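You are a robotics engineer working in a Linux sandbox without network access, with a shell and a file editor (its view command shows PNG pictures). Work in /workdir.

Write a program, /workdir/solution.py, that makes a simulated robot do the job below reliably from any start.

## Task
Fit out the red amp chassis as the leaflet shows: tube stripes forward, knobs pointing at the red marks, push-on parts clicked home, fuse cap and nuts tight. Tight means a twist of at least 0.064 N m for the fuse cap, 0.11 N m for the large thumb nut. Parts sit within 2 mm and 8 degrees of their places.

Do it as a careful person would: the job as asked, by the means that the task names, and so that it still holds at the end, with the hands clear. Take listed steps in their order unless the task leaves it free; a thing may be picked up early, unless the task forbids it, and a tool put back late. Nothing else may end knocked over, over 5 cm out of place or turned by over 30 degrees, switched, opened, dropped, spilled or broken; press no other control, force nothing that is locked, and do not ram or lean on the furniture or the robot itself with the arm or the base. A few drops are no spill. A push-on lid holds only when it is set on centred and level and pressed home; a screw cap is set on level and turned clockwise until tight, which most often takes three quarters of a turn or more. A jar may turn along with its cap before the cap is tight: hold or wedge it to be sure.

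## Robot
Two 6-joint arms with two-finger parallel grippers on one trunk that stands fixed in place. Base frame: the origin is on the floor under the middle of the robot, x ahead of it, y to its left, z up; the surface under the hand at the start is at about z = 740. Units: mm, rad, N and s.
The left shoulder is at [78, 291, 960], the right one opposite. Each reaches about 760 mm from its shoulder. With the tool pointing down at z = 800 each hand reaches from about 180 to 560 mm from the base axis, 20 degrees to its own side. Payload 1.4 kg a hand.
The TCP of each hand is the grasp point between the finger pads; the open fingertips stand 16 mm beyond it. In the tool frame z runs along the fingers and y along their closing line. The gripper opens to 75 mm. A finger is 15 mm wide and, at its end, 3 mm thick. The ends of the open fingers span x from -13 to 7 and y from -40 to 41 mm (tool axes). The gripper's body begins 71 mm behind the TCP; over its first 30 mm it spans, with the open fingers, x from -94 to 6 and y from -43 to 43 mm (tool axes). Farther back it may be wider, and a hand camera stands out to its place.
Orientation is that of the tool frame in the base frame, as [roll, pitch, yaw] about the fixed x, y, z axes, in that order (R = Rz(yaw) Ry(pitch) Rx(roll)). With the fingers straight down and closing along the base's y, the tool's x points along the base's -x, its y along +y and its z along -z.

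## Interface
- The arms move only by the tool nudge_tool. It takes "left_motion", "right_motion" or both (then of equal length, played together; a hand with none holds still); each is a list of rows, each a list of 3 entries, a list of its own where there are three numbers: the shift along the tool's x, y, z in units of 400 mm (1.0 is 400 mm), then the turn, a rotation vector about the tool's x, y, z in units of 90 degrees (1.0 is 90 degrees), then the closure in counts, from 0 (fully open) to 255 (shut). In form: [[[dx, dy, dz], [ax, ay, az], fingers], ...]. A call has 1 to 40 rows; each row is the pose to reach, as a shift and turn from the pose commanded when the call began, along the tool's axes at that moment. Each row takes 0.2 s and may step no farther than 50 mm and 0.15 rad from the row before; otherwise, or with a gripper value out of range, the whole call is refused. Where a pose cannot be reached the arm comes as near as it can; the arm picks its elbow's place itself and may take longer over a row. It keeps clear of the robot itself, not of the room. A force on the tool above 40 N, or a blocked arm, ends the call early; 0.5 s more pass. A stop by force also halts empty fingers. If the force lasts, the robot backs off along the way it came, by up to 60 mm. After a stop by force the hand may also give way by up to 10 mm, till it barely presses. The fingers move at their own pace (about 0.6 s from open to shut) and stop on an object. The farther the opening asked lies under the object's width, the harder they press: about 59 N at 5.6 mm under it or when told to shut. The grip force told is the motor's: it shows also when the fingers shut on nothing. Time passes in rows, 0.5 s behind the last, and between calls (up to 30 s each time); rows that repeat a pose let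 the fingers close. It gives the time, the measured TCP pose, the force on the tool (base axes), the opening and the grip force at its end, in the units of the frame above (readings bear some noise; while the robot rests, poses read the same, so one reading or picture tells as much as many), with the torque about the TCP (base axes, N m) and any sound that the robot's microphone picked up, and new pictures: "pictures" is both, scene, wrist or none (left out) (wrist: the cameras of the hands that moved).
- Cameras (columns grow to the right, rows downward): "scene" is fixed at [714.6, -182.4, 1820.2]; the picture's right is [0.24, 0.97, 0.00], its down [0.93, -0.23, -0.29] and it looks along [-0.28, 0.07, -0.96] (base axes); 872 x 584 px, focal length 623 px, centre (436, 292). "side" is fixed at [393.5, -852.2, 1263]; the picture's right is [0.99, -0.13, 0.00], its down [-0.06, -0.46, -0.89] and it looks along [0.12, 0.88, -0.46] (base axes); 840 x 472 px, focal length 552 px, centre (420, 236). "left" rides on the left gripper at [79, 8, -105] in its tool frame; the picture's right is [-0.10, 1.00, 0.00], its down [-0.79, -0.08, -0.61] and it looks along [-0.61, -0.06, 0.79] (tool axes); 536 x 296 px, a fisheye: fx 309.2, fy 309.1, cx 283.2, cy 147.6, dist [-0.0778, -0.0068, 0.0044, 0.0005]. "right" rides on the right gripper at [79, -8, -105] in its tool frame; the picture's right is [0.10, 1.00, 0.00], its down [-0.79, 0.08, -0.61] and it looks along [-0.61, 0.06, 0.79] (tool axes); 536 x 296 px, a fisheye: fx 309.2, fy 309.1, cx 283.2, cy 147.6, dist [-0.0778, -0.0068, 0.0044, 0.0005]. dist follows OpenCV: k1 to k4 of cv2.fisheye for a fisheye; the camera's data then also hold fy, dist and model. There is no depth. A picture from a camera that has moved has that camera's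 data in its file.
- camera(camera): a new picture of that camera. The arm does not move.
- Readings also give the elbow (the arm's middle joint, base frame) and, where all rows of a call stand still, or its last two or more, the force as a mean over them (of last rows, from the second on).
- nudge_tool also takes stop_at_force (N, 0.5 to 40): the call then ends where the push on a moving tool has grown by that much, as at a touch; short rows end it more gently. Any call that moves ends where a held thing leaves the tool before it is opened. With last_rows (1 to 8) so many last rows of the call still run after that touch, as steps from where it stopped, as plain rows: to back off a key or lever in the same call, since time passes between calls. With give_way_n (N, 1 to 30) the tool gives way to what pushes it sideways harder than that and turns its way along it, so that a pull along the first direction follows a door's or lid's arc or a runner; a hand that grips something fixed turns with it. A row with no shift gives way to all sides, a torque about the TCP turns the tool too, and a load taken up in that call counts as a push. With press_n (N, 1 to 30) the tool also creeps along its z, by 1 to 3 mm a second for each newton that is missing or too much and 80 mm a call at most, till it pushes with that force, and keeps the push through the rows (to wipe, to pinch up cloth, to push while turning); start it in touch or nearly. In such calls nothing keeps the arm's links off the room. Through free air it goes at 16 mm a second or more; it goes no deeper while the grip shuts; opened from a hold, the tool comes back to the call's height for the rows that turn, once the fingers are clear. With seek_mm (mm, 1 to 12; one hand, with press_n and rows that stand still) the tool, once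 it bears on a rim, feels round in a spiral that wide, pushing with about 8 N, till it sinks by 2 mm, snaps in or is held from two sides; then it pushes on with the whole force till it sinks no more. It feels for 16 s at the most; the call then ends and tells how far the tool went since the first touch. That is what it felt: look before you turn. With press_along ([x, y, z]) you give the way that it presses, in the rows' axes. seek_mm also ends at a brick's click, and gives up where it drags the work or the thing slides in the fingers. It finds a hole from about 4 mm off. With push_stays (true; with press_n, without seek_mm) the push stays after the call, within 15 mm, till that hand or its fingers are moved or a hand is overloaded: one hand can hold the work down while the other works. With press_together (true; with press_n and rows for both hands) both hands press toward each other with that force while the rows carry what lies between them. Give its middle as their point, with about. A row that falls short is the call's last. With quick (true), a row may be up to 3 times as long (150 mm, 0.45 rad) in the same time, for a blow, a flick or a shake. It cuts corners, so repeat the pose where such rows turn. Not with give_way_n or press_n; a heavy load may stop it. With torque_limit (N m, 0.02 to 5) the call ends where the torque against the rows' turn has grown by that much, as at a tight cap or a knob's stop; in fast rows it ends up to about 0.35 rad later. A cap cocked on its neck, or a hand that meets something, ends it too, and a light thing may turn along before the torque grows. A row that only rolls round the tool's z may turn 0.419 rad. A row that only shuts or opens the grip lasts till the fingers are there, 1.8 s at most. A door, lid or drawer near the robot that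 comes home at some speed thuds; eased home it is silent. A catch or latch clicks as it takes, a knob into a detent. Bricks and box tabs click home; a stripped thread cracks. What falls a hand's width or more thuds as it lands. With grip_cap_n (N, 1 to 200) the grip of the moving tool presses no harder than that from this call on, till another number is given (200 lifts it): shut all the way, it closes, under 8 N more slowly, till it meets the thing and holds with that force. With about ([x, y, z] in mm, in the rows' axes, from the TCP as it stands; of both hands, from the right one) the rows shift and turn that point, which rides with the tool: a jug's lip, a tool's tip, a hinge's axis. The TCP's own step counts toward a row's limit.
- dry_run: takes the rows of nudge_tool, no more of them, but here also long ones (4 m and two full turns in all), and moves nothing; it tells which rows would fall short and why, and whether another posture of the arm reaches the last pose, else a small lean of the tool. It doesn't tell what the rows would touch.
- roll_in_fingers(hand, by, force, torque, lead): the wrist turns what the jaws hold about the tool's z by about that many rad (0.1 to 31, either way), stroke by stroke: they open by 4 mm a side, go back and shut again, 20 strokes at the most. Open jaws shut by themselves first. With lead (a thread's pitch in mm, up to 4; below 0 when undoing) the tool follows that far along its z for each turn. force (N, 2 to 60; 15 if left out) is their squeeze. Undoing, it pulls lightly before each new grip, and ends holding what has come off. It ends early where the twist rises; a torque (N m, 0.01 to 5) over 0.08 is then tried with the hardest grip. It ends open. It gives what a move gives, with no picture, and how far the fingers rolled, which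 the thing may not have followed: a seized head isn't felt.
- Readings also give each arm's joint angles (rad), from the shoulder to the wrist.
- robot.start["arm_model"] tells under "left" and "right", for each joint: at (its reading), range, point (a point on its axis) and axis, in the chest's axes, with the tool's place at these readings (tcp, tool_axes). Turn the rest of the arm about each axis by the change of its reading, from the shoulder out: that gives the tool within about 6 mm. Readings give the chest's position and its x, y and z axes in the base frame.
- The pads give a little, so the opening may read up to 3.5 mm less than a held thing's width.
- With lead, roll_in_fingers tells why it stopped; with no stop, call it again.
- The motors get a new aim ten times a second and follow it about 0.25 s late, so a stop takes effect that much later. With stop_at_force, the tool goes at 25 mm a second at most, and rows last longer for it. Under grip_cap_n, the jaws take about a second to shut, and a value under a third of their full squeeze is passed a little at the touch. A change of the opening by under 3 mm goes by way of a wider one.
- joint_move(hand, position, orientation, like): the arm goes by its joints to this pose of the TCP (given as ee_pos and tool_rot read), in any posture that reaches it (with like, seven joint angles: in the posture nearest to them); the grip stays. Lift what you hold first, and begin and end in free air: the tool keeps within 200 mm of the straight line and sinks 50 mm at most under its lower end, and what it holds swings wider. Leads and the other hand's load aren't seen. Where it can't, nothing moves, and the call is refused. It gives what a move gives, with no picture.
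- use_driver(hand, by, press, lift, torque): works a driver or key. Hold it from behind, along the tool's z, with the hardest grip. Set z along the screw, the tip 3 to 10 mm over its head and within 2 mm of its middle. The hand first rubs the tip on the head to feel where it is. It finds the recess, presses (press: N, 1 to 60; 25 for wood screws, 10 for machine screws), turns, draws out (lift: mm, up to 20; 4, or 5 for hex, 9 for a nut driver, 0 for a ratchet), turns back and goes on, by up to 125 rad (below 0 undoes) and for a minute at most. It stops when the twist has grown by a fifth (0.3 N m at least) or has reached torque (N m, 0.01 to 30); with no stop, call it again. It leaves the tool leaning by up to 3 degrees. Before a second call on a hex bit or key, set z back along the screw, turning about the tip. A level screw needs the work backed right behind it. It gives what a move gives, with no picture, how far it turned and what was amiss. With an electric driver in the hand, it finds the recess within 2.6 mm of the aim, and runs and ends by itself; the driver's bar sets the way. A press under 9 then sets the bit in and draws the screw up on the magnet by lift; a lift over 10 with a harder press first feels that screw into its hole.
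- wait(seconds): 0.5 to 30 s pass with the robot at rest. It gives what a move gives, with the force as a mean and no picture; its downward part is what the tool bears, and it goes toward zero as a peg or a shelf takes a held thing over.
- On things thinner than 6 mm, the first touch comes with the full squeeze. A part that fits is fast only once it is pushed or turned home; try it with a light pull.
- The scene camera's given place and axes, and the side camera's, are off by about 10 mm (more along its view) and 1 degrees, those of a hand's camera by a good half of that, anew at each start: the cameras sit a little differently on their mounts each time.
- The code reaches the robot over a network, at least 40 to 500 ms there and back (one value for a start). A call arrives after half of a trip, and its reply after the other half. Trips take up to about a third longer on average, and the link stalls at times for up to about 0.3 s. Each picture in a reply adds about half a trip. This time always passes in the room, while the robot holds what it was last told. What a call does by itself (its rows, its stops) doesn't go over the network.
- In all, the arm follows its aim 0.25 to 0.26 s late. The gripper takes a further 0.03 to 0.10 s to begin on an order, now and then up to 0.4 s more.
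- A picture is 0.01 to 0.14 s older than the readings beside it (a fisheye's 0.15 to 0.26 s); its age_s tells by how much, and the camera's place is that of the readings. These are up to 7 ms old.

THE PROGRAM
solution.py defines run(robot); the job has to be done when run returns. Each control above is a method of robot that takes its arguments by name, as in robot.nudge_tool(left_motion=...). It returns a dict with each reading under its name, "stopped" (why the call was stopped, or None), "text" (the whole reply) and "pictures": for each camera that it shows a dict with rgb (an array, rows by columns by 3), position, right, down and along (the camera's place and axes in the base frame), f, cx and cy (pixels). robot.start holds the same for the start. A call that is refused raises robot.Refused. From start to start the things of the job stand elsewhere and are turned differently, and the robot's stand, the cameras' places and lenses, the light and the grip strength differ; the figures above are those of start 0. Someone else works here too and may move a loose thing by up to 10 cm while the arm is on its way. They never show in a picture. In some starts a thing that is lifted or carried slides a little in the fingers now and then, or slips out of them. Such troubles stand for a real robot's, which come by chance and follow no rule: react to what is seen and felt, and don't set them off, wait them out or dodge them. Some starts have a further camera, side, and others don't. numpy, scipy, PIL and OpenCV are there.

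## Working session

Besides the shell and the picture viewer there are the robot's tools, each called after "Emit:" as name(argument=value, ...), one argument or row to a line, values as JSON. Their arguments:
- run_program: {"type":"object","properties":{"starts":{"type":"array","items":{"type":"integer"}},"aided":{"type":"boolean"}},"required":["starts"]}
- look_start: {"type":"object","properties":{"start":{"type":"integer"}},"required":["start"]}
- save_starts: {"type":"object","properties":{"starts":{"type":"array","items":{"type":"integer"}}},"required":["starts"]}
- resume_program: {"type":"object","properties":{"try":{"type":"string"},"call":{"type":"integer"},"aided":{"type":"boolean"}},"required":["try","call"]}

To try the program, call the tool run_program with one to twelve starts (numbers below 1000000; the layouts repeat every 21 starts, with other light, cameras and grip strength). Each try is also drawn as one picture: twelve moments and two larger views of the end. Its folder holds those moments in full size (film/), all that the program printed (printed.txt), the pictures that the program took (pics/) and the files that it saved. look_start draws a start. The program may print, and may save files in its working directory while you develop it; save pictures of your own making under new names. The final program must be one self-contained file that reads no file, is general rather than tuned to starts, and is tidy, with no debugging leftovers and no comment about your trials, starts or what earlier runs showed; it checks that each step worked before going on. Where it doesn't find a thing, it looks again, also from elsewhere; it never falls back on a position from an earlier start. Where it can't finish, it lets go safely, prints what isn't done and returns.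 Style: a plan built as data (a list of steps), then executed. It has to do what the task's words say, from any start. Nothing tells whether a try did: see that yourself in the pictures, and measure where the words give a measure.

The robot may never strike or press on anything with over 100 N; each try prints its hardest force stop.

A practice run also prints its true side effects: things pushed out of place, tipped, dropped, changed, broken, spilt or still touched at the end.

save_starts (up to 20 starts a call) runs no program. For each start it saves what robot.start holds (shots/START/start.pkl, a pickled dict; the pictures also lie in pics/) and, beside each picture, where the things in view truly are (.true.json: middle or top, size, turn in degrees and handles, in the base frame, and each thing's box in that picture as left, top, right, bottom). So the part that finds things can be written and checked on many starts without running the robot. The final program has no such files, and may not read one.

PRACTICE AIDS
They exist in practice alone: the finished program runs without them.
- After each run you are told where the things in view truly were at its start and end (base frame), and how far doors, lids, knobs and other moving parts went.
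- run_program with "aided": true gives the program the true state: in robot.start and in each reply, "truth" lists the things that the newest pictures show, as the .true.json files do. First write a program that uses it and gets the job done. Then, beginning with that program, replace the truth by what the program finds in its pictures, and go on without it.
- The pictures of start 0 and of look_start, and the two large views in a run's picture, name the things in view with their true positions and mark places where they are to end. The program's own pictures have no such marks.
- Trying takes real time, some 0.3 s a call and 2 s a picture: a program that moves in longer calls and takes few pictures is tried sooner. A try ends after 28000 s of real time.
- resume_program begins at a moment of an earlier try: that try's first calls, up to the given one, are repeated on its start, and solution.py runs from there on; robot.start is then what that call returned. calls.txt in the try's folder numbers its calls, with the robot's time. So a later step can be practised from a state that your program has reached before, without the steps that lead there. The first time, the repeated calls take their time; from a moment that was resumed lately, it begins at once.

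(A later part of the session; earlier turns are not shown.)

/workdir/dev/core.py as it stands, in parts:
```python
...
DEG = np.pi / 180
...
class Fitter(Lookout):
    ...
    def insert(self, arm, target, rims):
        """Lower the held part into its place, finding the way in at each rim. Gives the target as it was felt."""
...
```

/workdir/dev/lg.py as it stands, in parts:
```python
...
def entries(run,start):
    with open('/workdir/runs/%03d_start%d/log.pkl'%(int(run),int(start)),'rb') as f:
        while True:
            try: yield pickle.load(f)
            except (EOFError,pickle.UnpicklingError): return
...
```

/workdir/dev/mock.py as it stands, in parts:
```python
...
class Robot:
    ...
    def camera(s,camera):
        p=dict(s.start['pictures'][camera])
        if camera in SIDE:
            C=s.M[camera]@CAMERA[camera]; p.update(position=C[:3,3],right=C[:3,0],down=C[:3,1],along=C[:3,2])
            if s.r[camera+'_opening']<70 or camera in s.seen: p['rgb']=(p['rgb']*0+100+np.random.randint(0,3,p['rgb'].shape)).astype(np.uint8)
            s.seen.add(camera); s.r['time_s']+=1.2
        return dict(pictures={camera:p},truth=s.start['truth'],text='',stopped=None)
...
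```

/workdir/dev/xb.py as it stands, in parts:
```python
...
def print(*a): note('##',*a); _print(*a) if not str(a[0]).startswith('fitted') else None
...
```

```bash
cd /workdir; sed -n 1,400p runs/025_start276/moves.txt | grep -n "blocked" | head -3 | cut -c1-250; cat dev/lg.py | head -30; python3 - <<'EOF'
import sys; sys.path.insert(0,'/workdir/dev')
from lg import *
for e in entries(25,276):
    if e['n']>=96 and e['n']<190:
        r=e['read']; print(e['i'],e['n'],e['tag'],r['right_ee_pos'],np.round(np.array(r['right_joint angles'])/DEG),r['right_elbow']); break
EOF
grep -n "" runs/025_start276/calls.txt | sed -n '95,99p'; ls runs/025_start276/film
```

```text
56:96 270 r hover/go/follow rows32 pos[398.6, -322.7, 923.3] F[0.6, 1.6, 0.1] T[0.03, -0.12, -0.01] open30.9 grip43  stopped in row 31 (right hand): the arm was blocked; the commanded pose is now the measured one
58:98 274 r hover/go/follow rows5 pos[406.3, -317.7, 917.7] F[-0.3, -0.5, 0.9] T[-0.01, -0.11, -0.03] open30.9 grip42  stopped in row 5 (right hand): the arm was blocked (forearm on something outside); the commanded pose is now the measured one
60:100 278 r hover/go/follow rows7 pos[404.8, -312.7, 921.1] F[2.0, 1.3, -1.0] T[0.02, -0.07, -0.02] open30.8 grip42  stopped in row 7 (right hand): the arm was blocked (forearm on something outside); the commanded pose is now the measured one
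import sys,pickle,glob; sys.path.insert(0,'/workdir/dev')
from core import *
np.set_printoptions(suppress=True, precision=1, linewidth=200)
NAMES={'small pre':PREAMP,'black power':POWER,'brown rect':RECTIFIER,'tube shield':SHIELD,'pointer':KNOB,'ceramic':FUSE,'green pilot':JEWEL,'fuse cap':CAP,'large thumb':NUT,'tube guard':GUARD}
KINDS={k.name:k for k in [*NAMES.values(),DISH]}
def kind_of(name): return next((v for k,v in NAMES.items() if name.startswith(k)),None)
def entries(run,start):
    with open('/workdir/runs/%03d_start%d/log.pkl'%(int(run),int(start)),'rb') as f:
        while True:
            try: yield pickle.load(f)
            except (EOFError,pickle.UnpicklingError): return
def picture(e):
    p=Picture(e['pic']); p.assume(e['M'],e['cov'])
    if 'covered' in e: p.covered=np.unpackbits(e['covered'])[:p.covered.size].reshape(p.covered.shape)
    return p
def world_of(e):
    w=World(); w.chassis.pose=e['chassis']; w.easel.pose=e['easel']; w.others=[w.easel]; w.base=w.trunk.pose=e['base']
    for n,p,f in e['parts']: w.parts.append(Part(KINDS[n],p,None,20,f))
    return w
def true_near(e,kind,place):
    T=[t for t in e['truth'] if kind_of(t['name']) is kind]
    return min(T,key=lambda t:length(np.array(t['centre'])-e['c']-place),default=None)
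def sheet(images,out,cols=3,scale=1,labels=None):
    ims=[cv2.resize(np.ascontiguousarray(i),None,fx=scale,fy=scale,interpolation=cv2.INTER_CUBIC) for i in images]; h=max(i.shape[0] for i in ims); w=max(i.shape[1] for i in ims)
    S=np.zeros((h*((len(ims)-1)//cols+1),w*cols,3),np.uint8)
    for k,i in enumerate(ims):
        if labels: cv2.putText(i,str(labels[k]),(3,14),0,.5,(255,0,0),1)
        S[k//cols*h:k//cols*h+i.shape[0],k%cols*w:k%cols*w+i.shape[1]]=i
    cv2.imwrite('/workdir/v/'+out,S[...,::-1])
class Still:
40 150 fit/find/inspect/look_closely/look [512.4, -237.0, 810.3] [  7.  45.   0.  81.  42.  78. -36.] [262.7, -276.6, 1146.2]
95:95 261.7 s nudge_tool
96:96 269.7 s nudge_tool
97:97 270.7 s nudge_tool
98:98 273.6 s nudge_tool
99:99 274.9 s nudge_tool
00_0s.png
01_46s.png
02_104s.png
03_178s.png
04_260s.png
05_359s.png
06_570s.png
07_781s.png
08_973s.png
09_1140s.png
10_1408s.png
11_1485s.png
```

View /workdir/runs/025_start276/film.png

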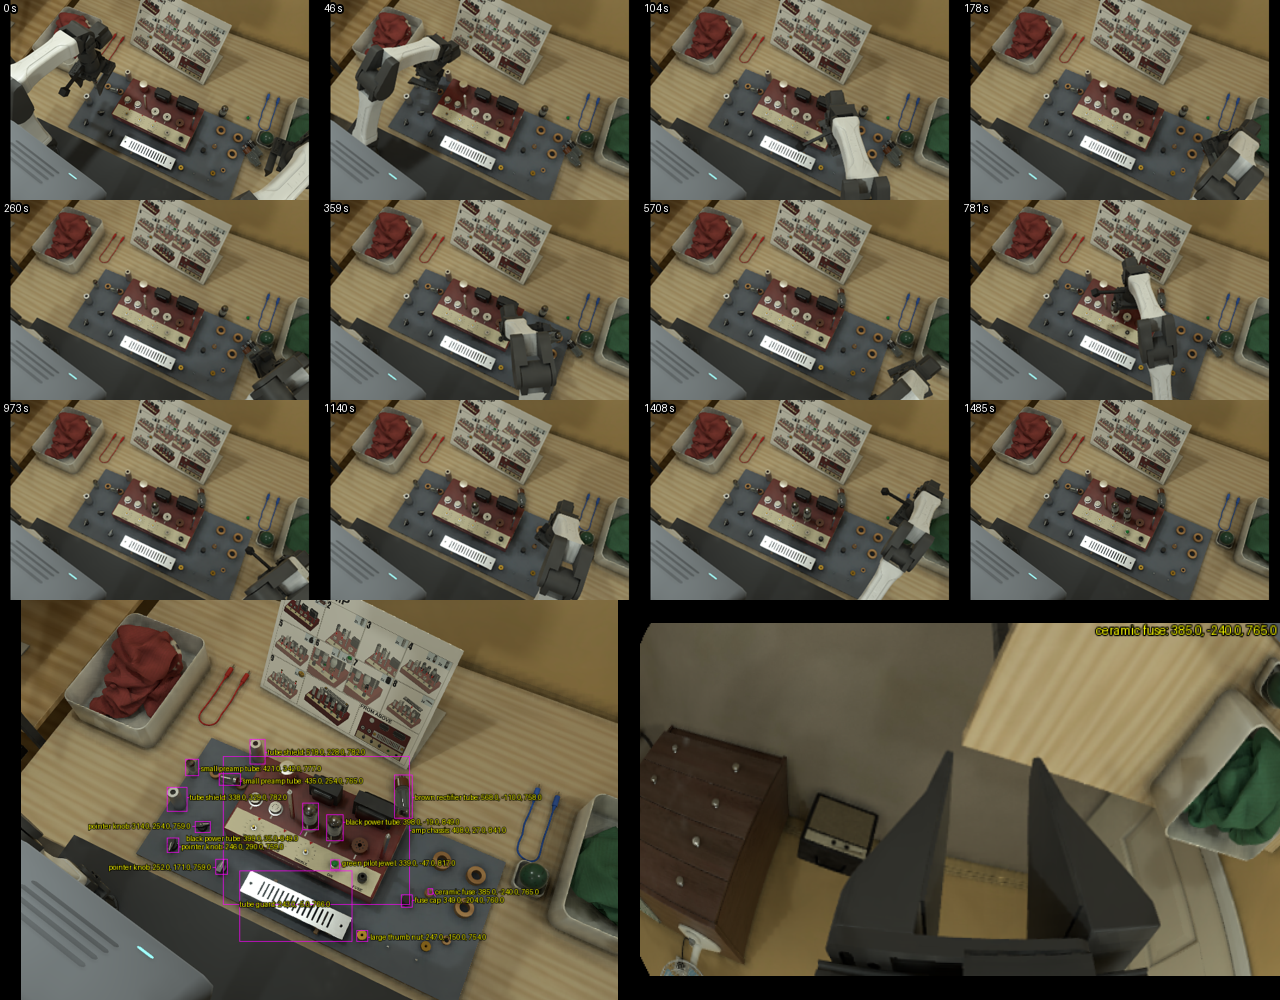

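```bash
cd /workdir; cat > solution.py <<'EOF'
import numpy as np
def run(robot):
    s=robot.start
    print(np.round(np.degrees(s['right_joint angles'])), s['right_ee_pos'], s['right_tool_rot'], s['right_elbow'], s['stopped'])
    for c in ('scene','side','right'):
        try: robot.camera(camera=c)
        except Exception as e: print(c,e)
EOF
for s in 277 281; do echo "=== $s"; awk '/==== step 11/,0' runs/025_start$s/trace.txt | grep -v "  pic\|near \|slid\|height\|File\|\^\^\|~~\|refined" | cut -c1-230 | head -22; done
```

```text
=== 277
 186  420s ==== step 11 pilot jewel
 192  436s inspected jewel[-153.1 -115.9  758.1] t134 y6 -> jewel[-141.2  -64.5  759.1] t133 y32 | true-est [ 279.2 -137.5  -10.1] t180 y77 score 5
 232  522s sorted; missing [] guard[-166.8    0.2  766.5] t0 y-0 249; dish[  96.  -416.3  770.2] t0 y-0 119; shield[ 36.6 402.8 773. ] t0 y20 81; thumb nut[-117.2 -286.5  754.5] t0 y-31 80; knob[-91.7 290.7 759. ] t0 y-37 80; shie
 238  571s inspected jewel[-153.5 -117.5  758.3] t147 y36 -> jewel[-142.1  -63.2  757.6] t134 y62 | true-est [ 280.1 -138.8   -8.6] t180 y77 score 5
 244  594s inspected jewel[-184.7 -117.2  758.1] t162 y-179 -> jewel[-194.4  -63.7  758.5] t112 y78 | true-est [ 332.4 -138.3   -9.5] t180 y77 score 4
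 250  609s inspected jewel[ 112.1 -449.2  749.6] t114 y-31 -> jewel[ 109.4 -451.1  748.8] t105 y-48 | true-est [ 28.6 249.1   0.2] t180 y77 score 5
 257  632s inspected jewel[ 36.7 476.8 749.3] t147 y40 -> None
 264  662s inspected jewel[-171.5 -117.2  758.1] t164 y-170 -> None
 305  762s sorted; missing [] dish[  96.  -416.3  770.2] t0 y-0 119; guard[-166.5   -0.6  766.5] t0 y0 148; shield[-92.5 400.5 773. ] t0 y1 85; shield[ 37.8 402.8 773. ] t0 y25 81; thumb nut[-117.5 -286.9  754.5] t0 y-49 73; knob[
 311  808s inspected jewel[-152.5 -116.4  758.3] t153 y13 -> None
 318  835s inspected jewel[-177.9  112.4  759.1] t25 y-53 -> None
 325  856s inspected jewel[  71.1 -455.5  749.4] t126 y-92 -> jewel[  68.4 -450.3  749.1] t127 y-63 | true-est [ 69.6 248.3  -0.1] t180 y77 score 4
 325  856s ## pilot jewel: no way to take the jewel
 331  874s inspected jewel[-141.2  -64.5  759.1] t133 y32 -> jewel[-143.4  -63.2  757.7] t163 y-32 | true-est [ 281.4 -138.8   -8.7] t180 y77 score 6
 371  952s sorted; missing [] dish[  96.  -416.3  770.2] t0 y-0 119; guard[-167.    -0.2  766.5] t0 y-0 258; shield[ 37.3 402.9 773. ] t0 y35 97; shield[-92.8 401.5 773. ] t0 y-12 78; power tube[  50.  -310.7  793.9] t0 y11 72; kn
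 377 1000s inspected jewel[-152.5 -115.9  758.1] t140 y28 -> None
 383 1013s inspected jewel[  71.  -450.4  749.1] t139 y-19 -> jewel[  67.9 -449.7  748.7] t139 y-6 | true-est [ 70.1 247.7   0.3] t180 y77 score 4
 389 1031s inspected jewel[-186.  -115.2  758.2] t159 y24 -> None
 395 1050s inspected jewel[-192.1  -64.3  758.3] t127 y42 -> jewel[-191.6  -63.3  758. ] t146 y12 | true-est [ 329.6 -138.7   -9. ] t180 y77 score 3
 395 1050s ## pilot jewel: no way to take the jewel
 401 1075s inspected jewel[-143.4  -63.2  757.7] t163 y-32 -> jewel[-141.9  -62.7  758. ] t164 y-60 | true-est [ 279.9 -139.3   -9. ] t180 y77 score 3
 441 1159s sorted; missing [] dish[  96.  -416.3  770.2] t0 y-0 119; guard[-167.     0.5  766.5] t0 y-0 229; power tube[  50.7 -308.9  793.9] t0 y10 94; shield[ 37.  403.1 773. ] t0 y-7 70; knob[-172.5  307.8  759. ] t0 y-146 68; 
=== 281
 171  415s ==== step 11 pilot jewel
 177  436s inspected jewel[-101.5 -299.5  758.5] t0 y-18 -> None
 219  548s sorted; missing [] guard[-166.2    0.7  766.5] t0 y-0 224; dish[  95.5 -415.4  770.2] t0 y4 87; power tube[ 101.7 -339.8  791.5] t0 y13 80; knob[-48.5 266.  759. ] t0 y161 71; shield[  0.5 232.3 782. ] t0 y11 64; knob[-
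 224  587s inspected jewel[ 124.5 -165.3  749.5] t0 y-11 -> jewel[ 125.9 -165.8  749.2] t0 y-23 | true-est [ 0.1 -0.2 -0.2] t0 y-137 score 18
 224  587s plan pick right cost 44.1 final False width 20 FETCH grasp at [-3.7 -6.6 21.9] pick pitch 37
 227  602s    settled pick 0.2deg [-0.2  0.6 -0.8]
 233  614s ## pilot jewel: the hand is held off its place
 239  627s inspected jewel[ 126.4 -166.3  749.1] t0 y-24 -> jewel[ 127.  -166.2  749.7] t0 y-7 | true-est [-1.   0.2 -0.7] t0 y-137 score 12
 239  627s plan pick right cost 46.7 final False width 20 FETCH grasp at [-6.  -5.5 22.2] pick pitch 39
 239  627s ## pilot jewel: out of reach
 244  636s inspected jewel[ 127.  -166.2  749.7] t0 y-7 -> jewel[ 126.5 -166.9  749.7] t0 y8 | true-est [-0.5  0.9 -0.7] t0 y-137 score 13
 244  636s ## pilot jewel: no way to take the jewel
 248  646s inspected jewel[ 126.5 -166.9  749.7] t0 y8 -> jewel[ 126.3 -167.1  749.9] t0 y-41 | true-est [-0.3  1.1 -0.9] t0 y-137 score 11
 248  646s plan pick right cost 46.4 final False width 20 FETCH grasp at [-1.8 -7.5 22.1] pick pitch 37
 251  659s    settled pick 0.2deg [0.8 0.2 2. ]
 257  672s ## pilot jewel: the hand is held off its place
 263  684s inspected jewel[ 125.5 -165.8  749.9] t0 y-41 -> jewel[ 125.1 -166.   749.7] t0 y3 | true-est [ 0.9  0.  -0.7] t0 y-137 score 10
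 263  684s ## pilot jewel: no way to take the jewel
 268  694s inspected jewel[ 125.1 -166.   749.7] t0 y3 -> jewel[ 126.4 -166.4  749.4] t0 y6 | true-est [-0.4  0.4 -0.4] t0 y-137 score 12
 268  694s ## pilot jewel: no way to take the jewel
 273  703s inspected jewel[ 126.4 -166.4  749.4] t0 y6 -> jewel[ 126.8 -166.9  749.7] t0 y-21 | true-est [-0.8  0.9 -0.7] t0 y-137 score 13
 273  703s ## pilot jewel: no way to take the jewel
```

Emit:
resume_program(
  try="025_start276",
  call=98,
  aided=true,
)

```text
start 276: the program ran to its end; ended at 270 s after 3 calls; force stops 0; side effects: amp rectifier is still touched; amp chassis is still touched; picture: runs/026_start276/film.png
truly, at the start (base frame, mm): amp chassis middle [408.0, 27.0, 841.0], turned -91.0 degrees; ceramic fuse middle [385.0, -240.0, 765.0], turned -90.0 degrees; tube guard middle [243.0, -5.0, 766.0], turned -90.0 degrees; small preamp tube middle [435.0, 254.0, 766.0], turned -172.0 degrees; tube shield middle [518.0, 228.0, 782.0], turned -88.0 degrees; small preamp tube middle [421.0, 342.0, 777.0], turned 77.0 degrees; tube shield middle [338.0, 329.0, 782.0], turned -106.0 degrees; black power tube middle [535.0, -219.0, 783.0], turned 130.0 degrees; black power tube middle [446.0, -391.0, 759.0], turned -56.0 degrees; brown rectifier tube middle [411.0, -389.0, 761.0], turned 0.0 degrees; pointer knob middle [251.0, 171.0, 759.0], turned -89.0 degrees; pointer knob middle [314.0, 254.0, 759.0], turned -153.0 degrees; pointer knob middle [246.0, 290.0, 759.0], turned 108.0 degrees; green pilot jewel middle [570.0, -329.0, 748.0], turned 54.0 degrees; fuse cap middle [349.0, -204.0, 760.0], turned -106.0 degrees; large thumb nut middle [247.0, -150.0, 754.0],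 turned 128.0 degrees
truly, at the end (base frame, mm): amp chassis middle [408.0, 27.0, 841.0], turned -91.0 degrees; ceramic fuse middle [385.0, -240.0, 765.0], turned -90.0 degrees; tube guard middle [243.0, -5.0, 766.0], turned -90.0 degrees; small preamp tube middle [435.0, 254.0, 766.0], turned -172.0 degrees; tube shield middle [518.0, 228.0, 782.0], turned -88.0 degrees; small preamp tube middle [421.0, 342.0, 777.0], turned 77.0 degrees; tube shield middle [338.0, 329.0, 782.0], turned -106.0 degrees; black power tube middle [535.0, -219.0, 783.0], turned 130.0 degrees; black power tube middle [446.0, -391.0, 759.0], turned -57.0 degrees; brown rectifier tube middle [402.0, -319.0, 878.0], turned -59.0 degrees; pointer knob middle [251.0, 171.0, 759.0], turned -89.0 degrees; pointer knob middle [314.0, 254.0, 759.0], turned -153.0 degrees; pointer knob middle [246.0, 290.0, 759.0], turned 108.0 degrees; green pilot jewel middle [570.0, -329.0, 748.0], turned 54.0 degrees; fuse cap middle [349.0, -204.0, 760.0], turned -106.0 degrees; large thumb nut middle [247.0, -150.0, 754.0], turned 128.0 degrees
[ 26.  25.   0. 120.  41. 151. -78.] [403.3, -319.3, 919.9] [-2.944, -1.05, -1.402] [177.3, -244.2, 1197.9] stopped in row 5 (right hand): the arm was blocked (forearm on something outside); the commanded pose is now the measured one
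```

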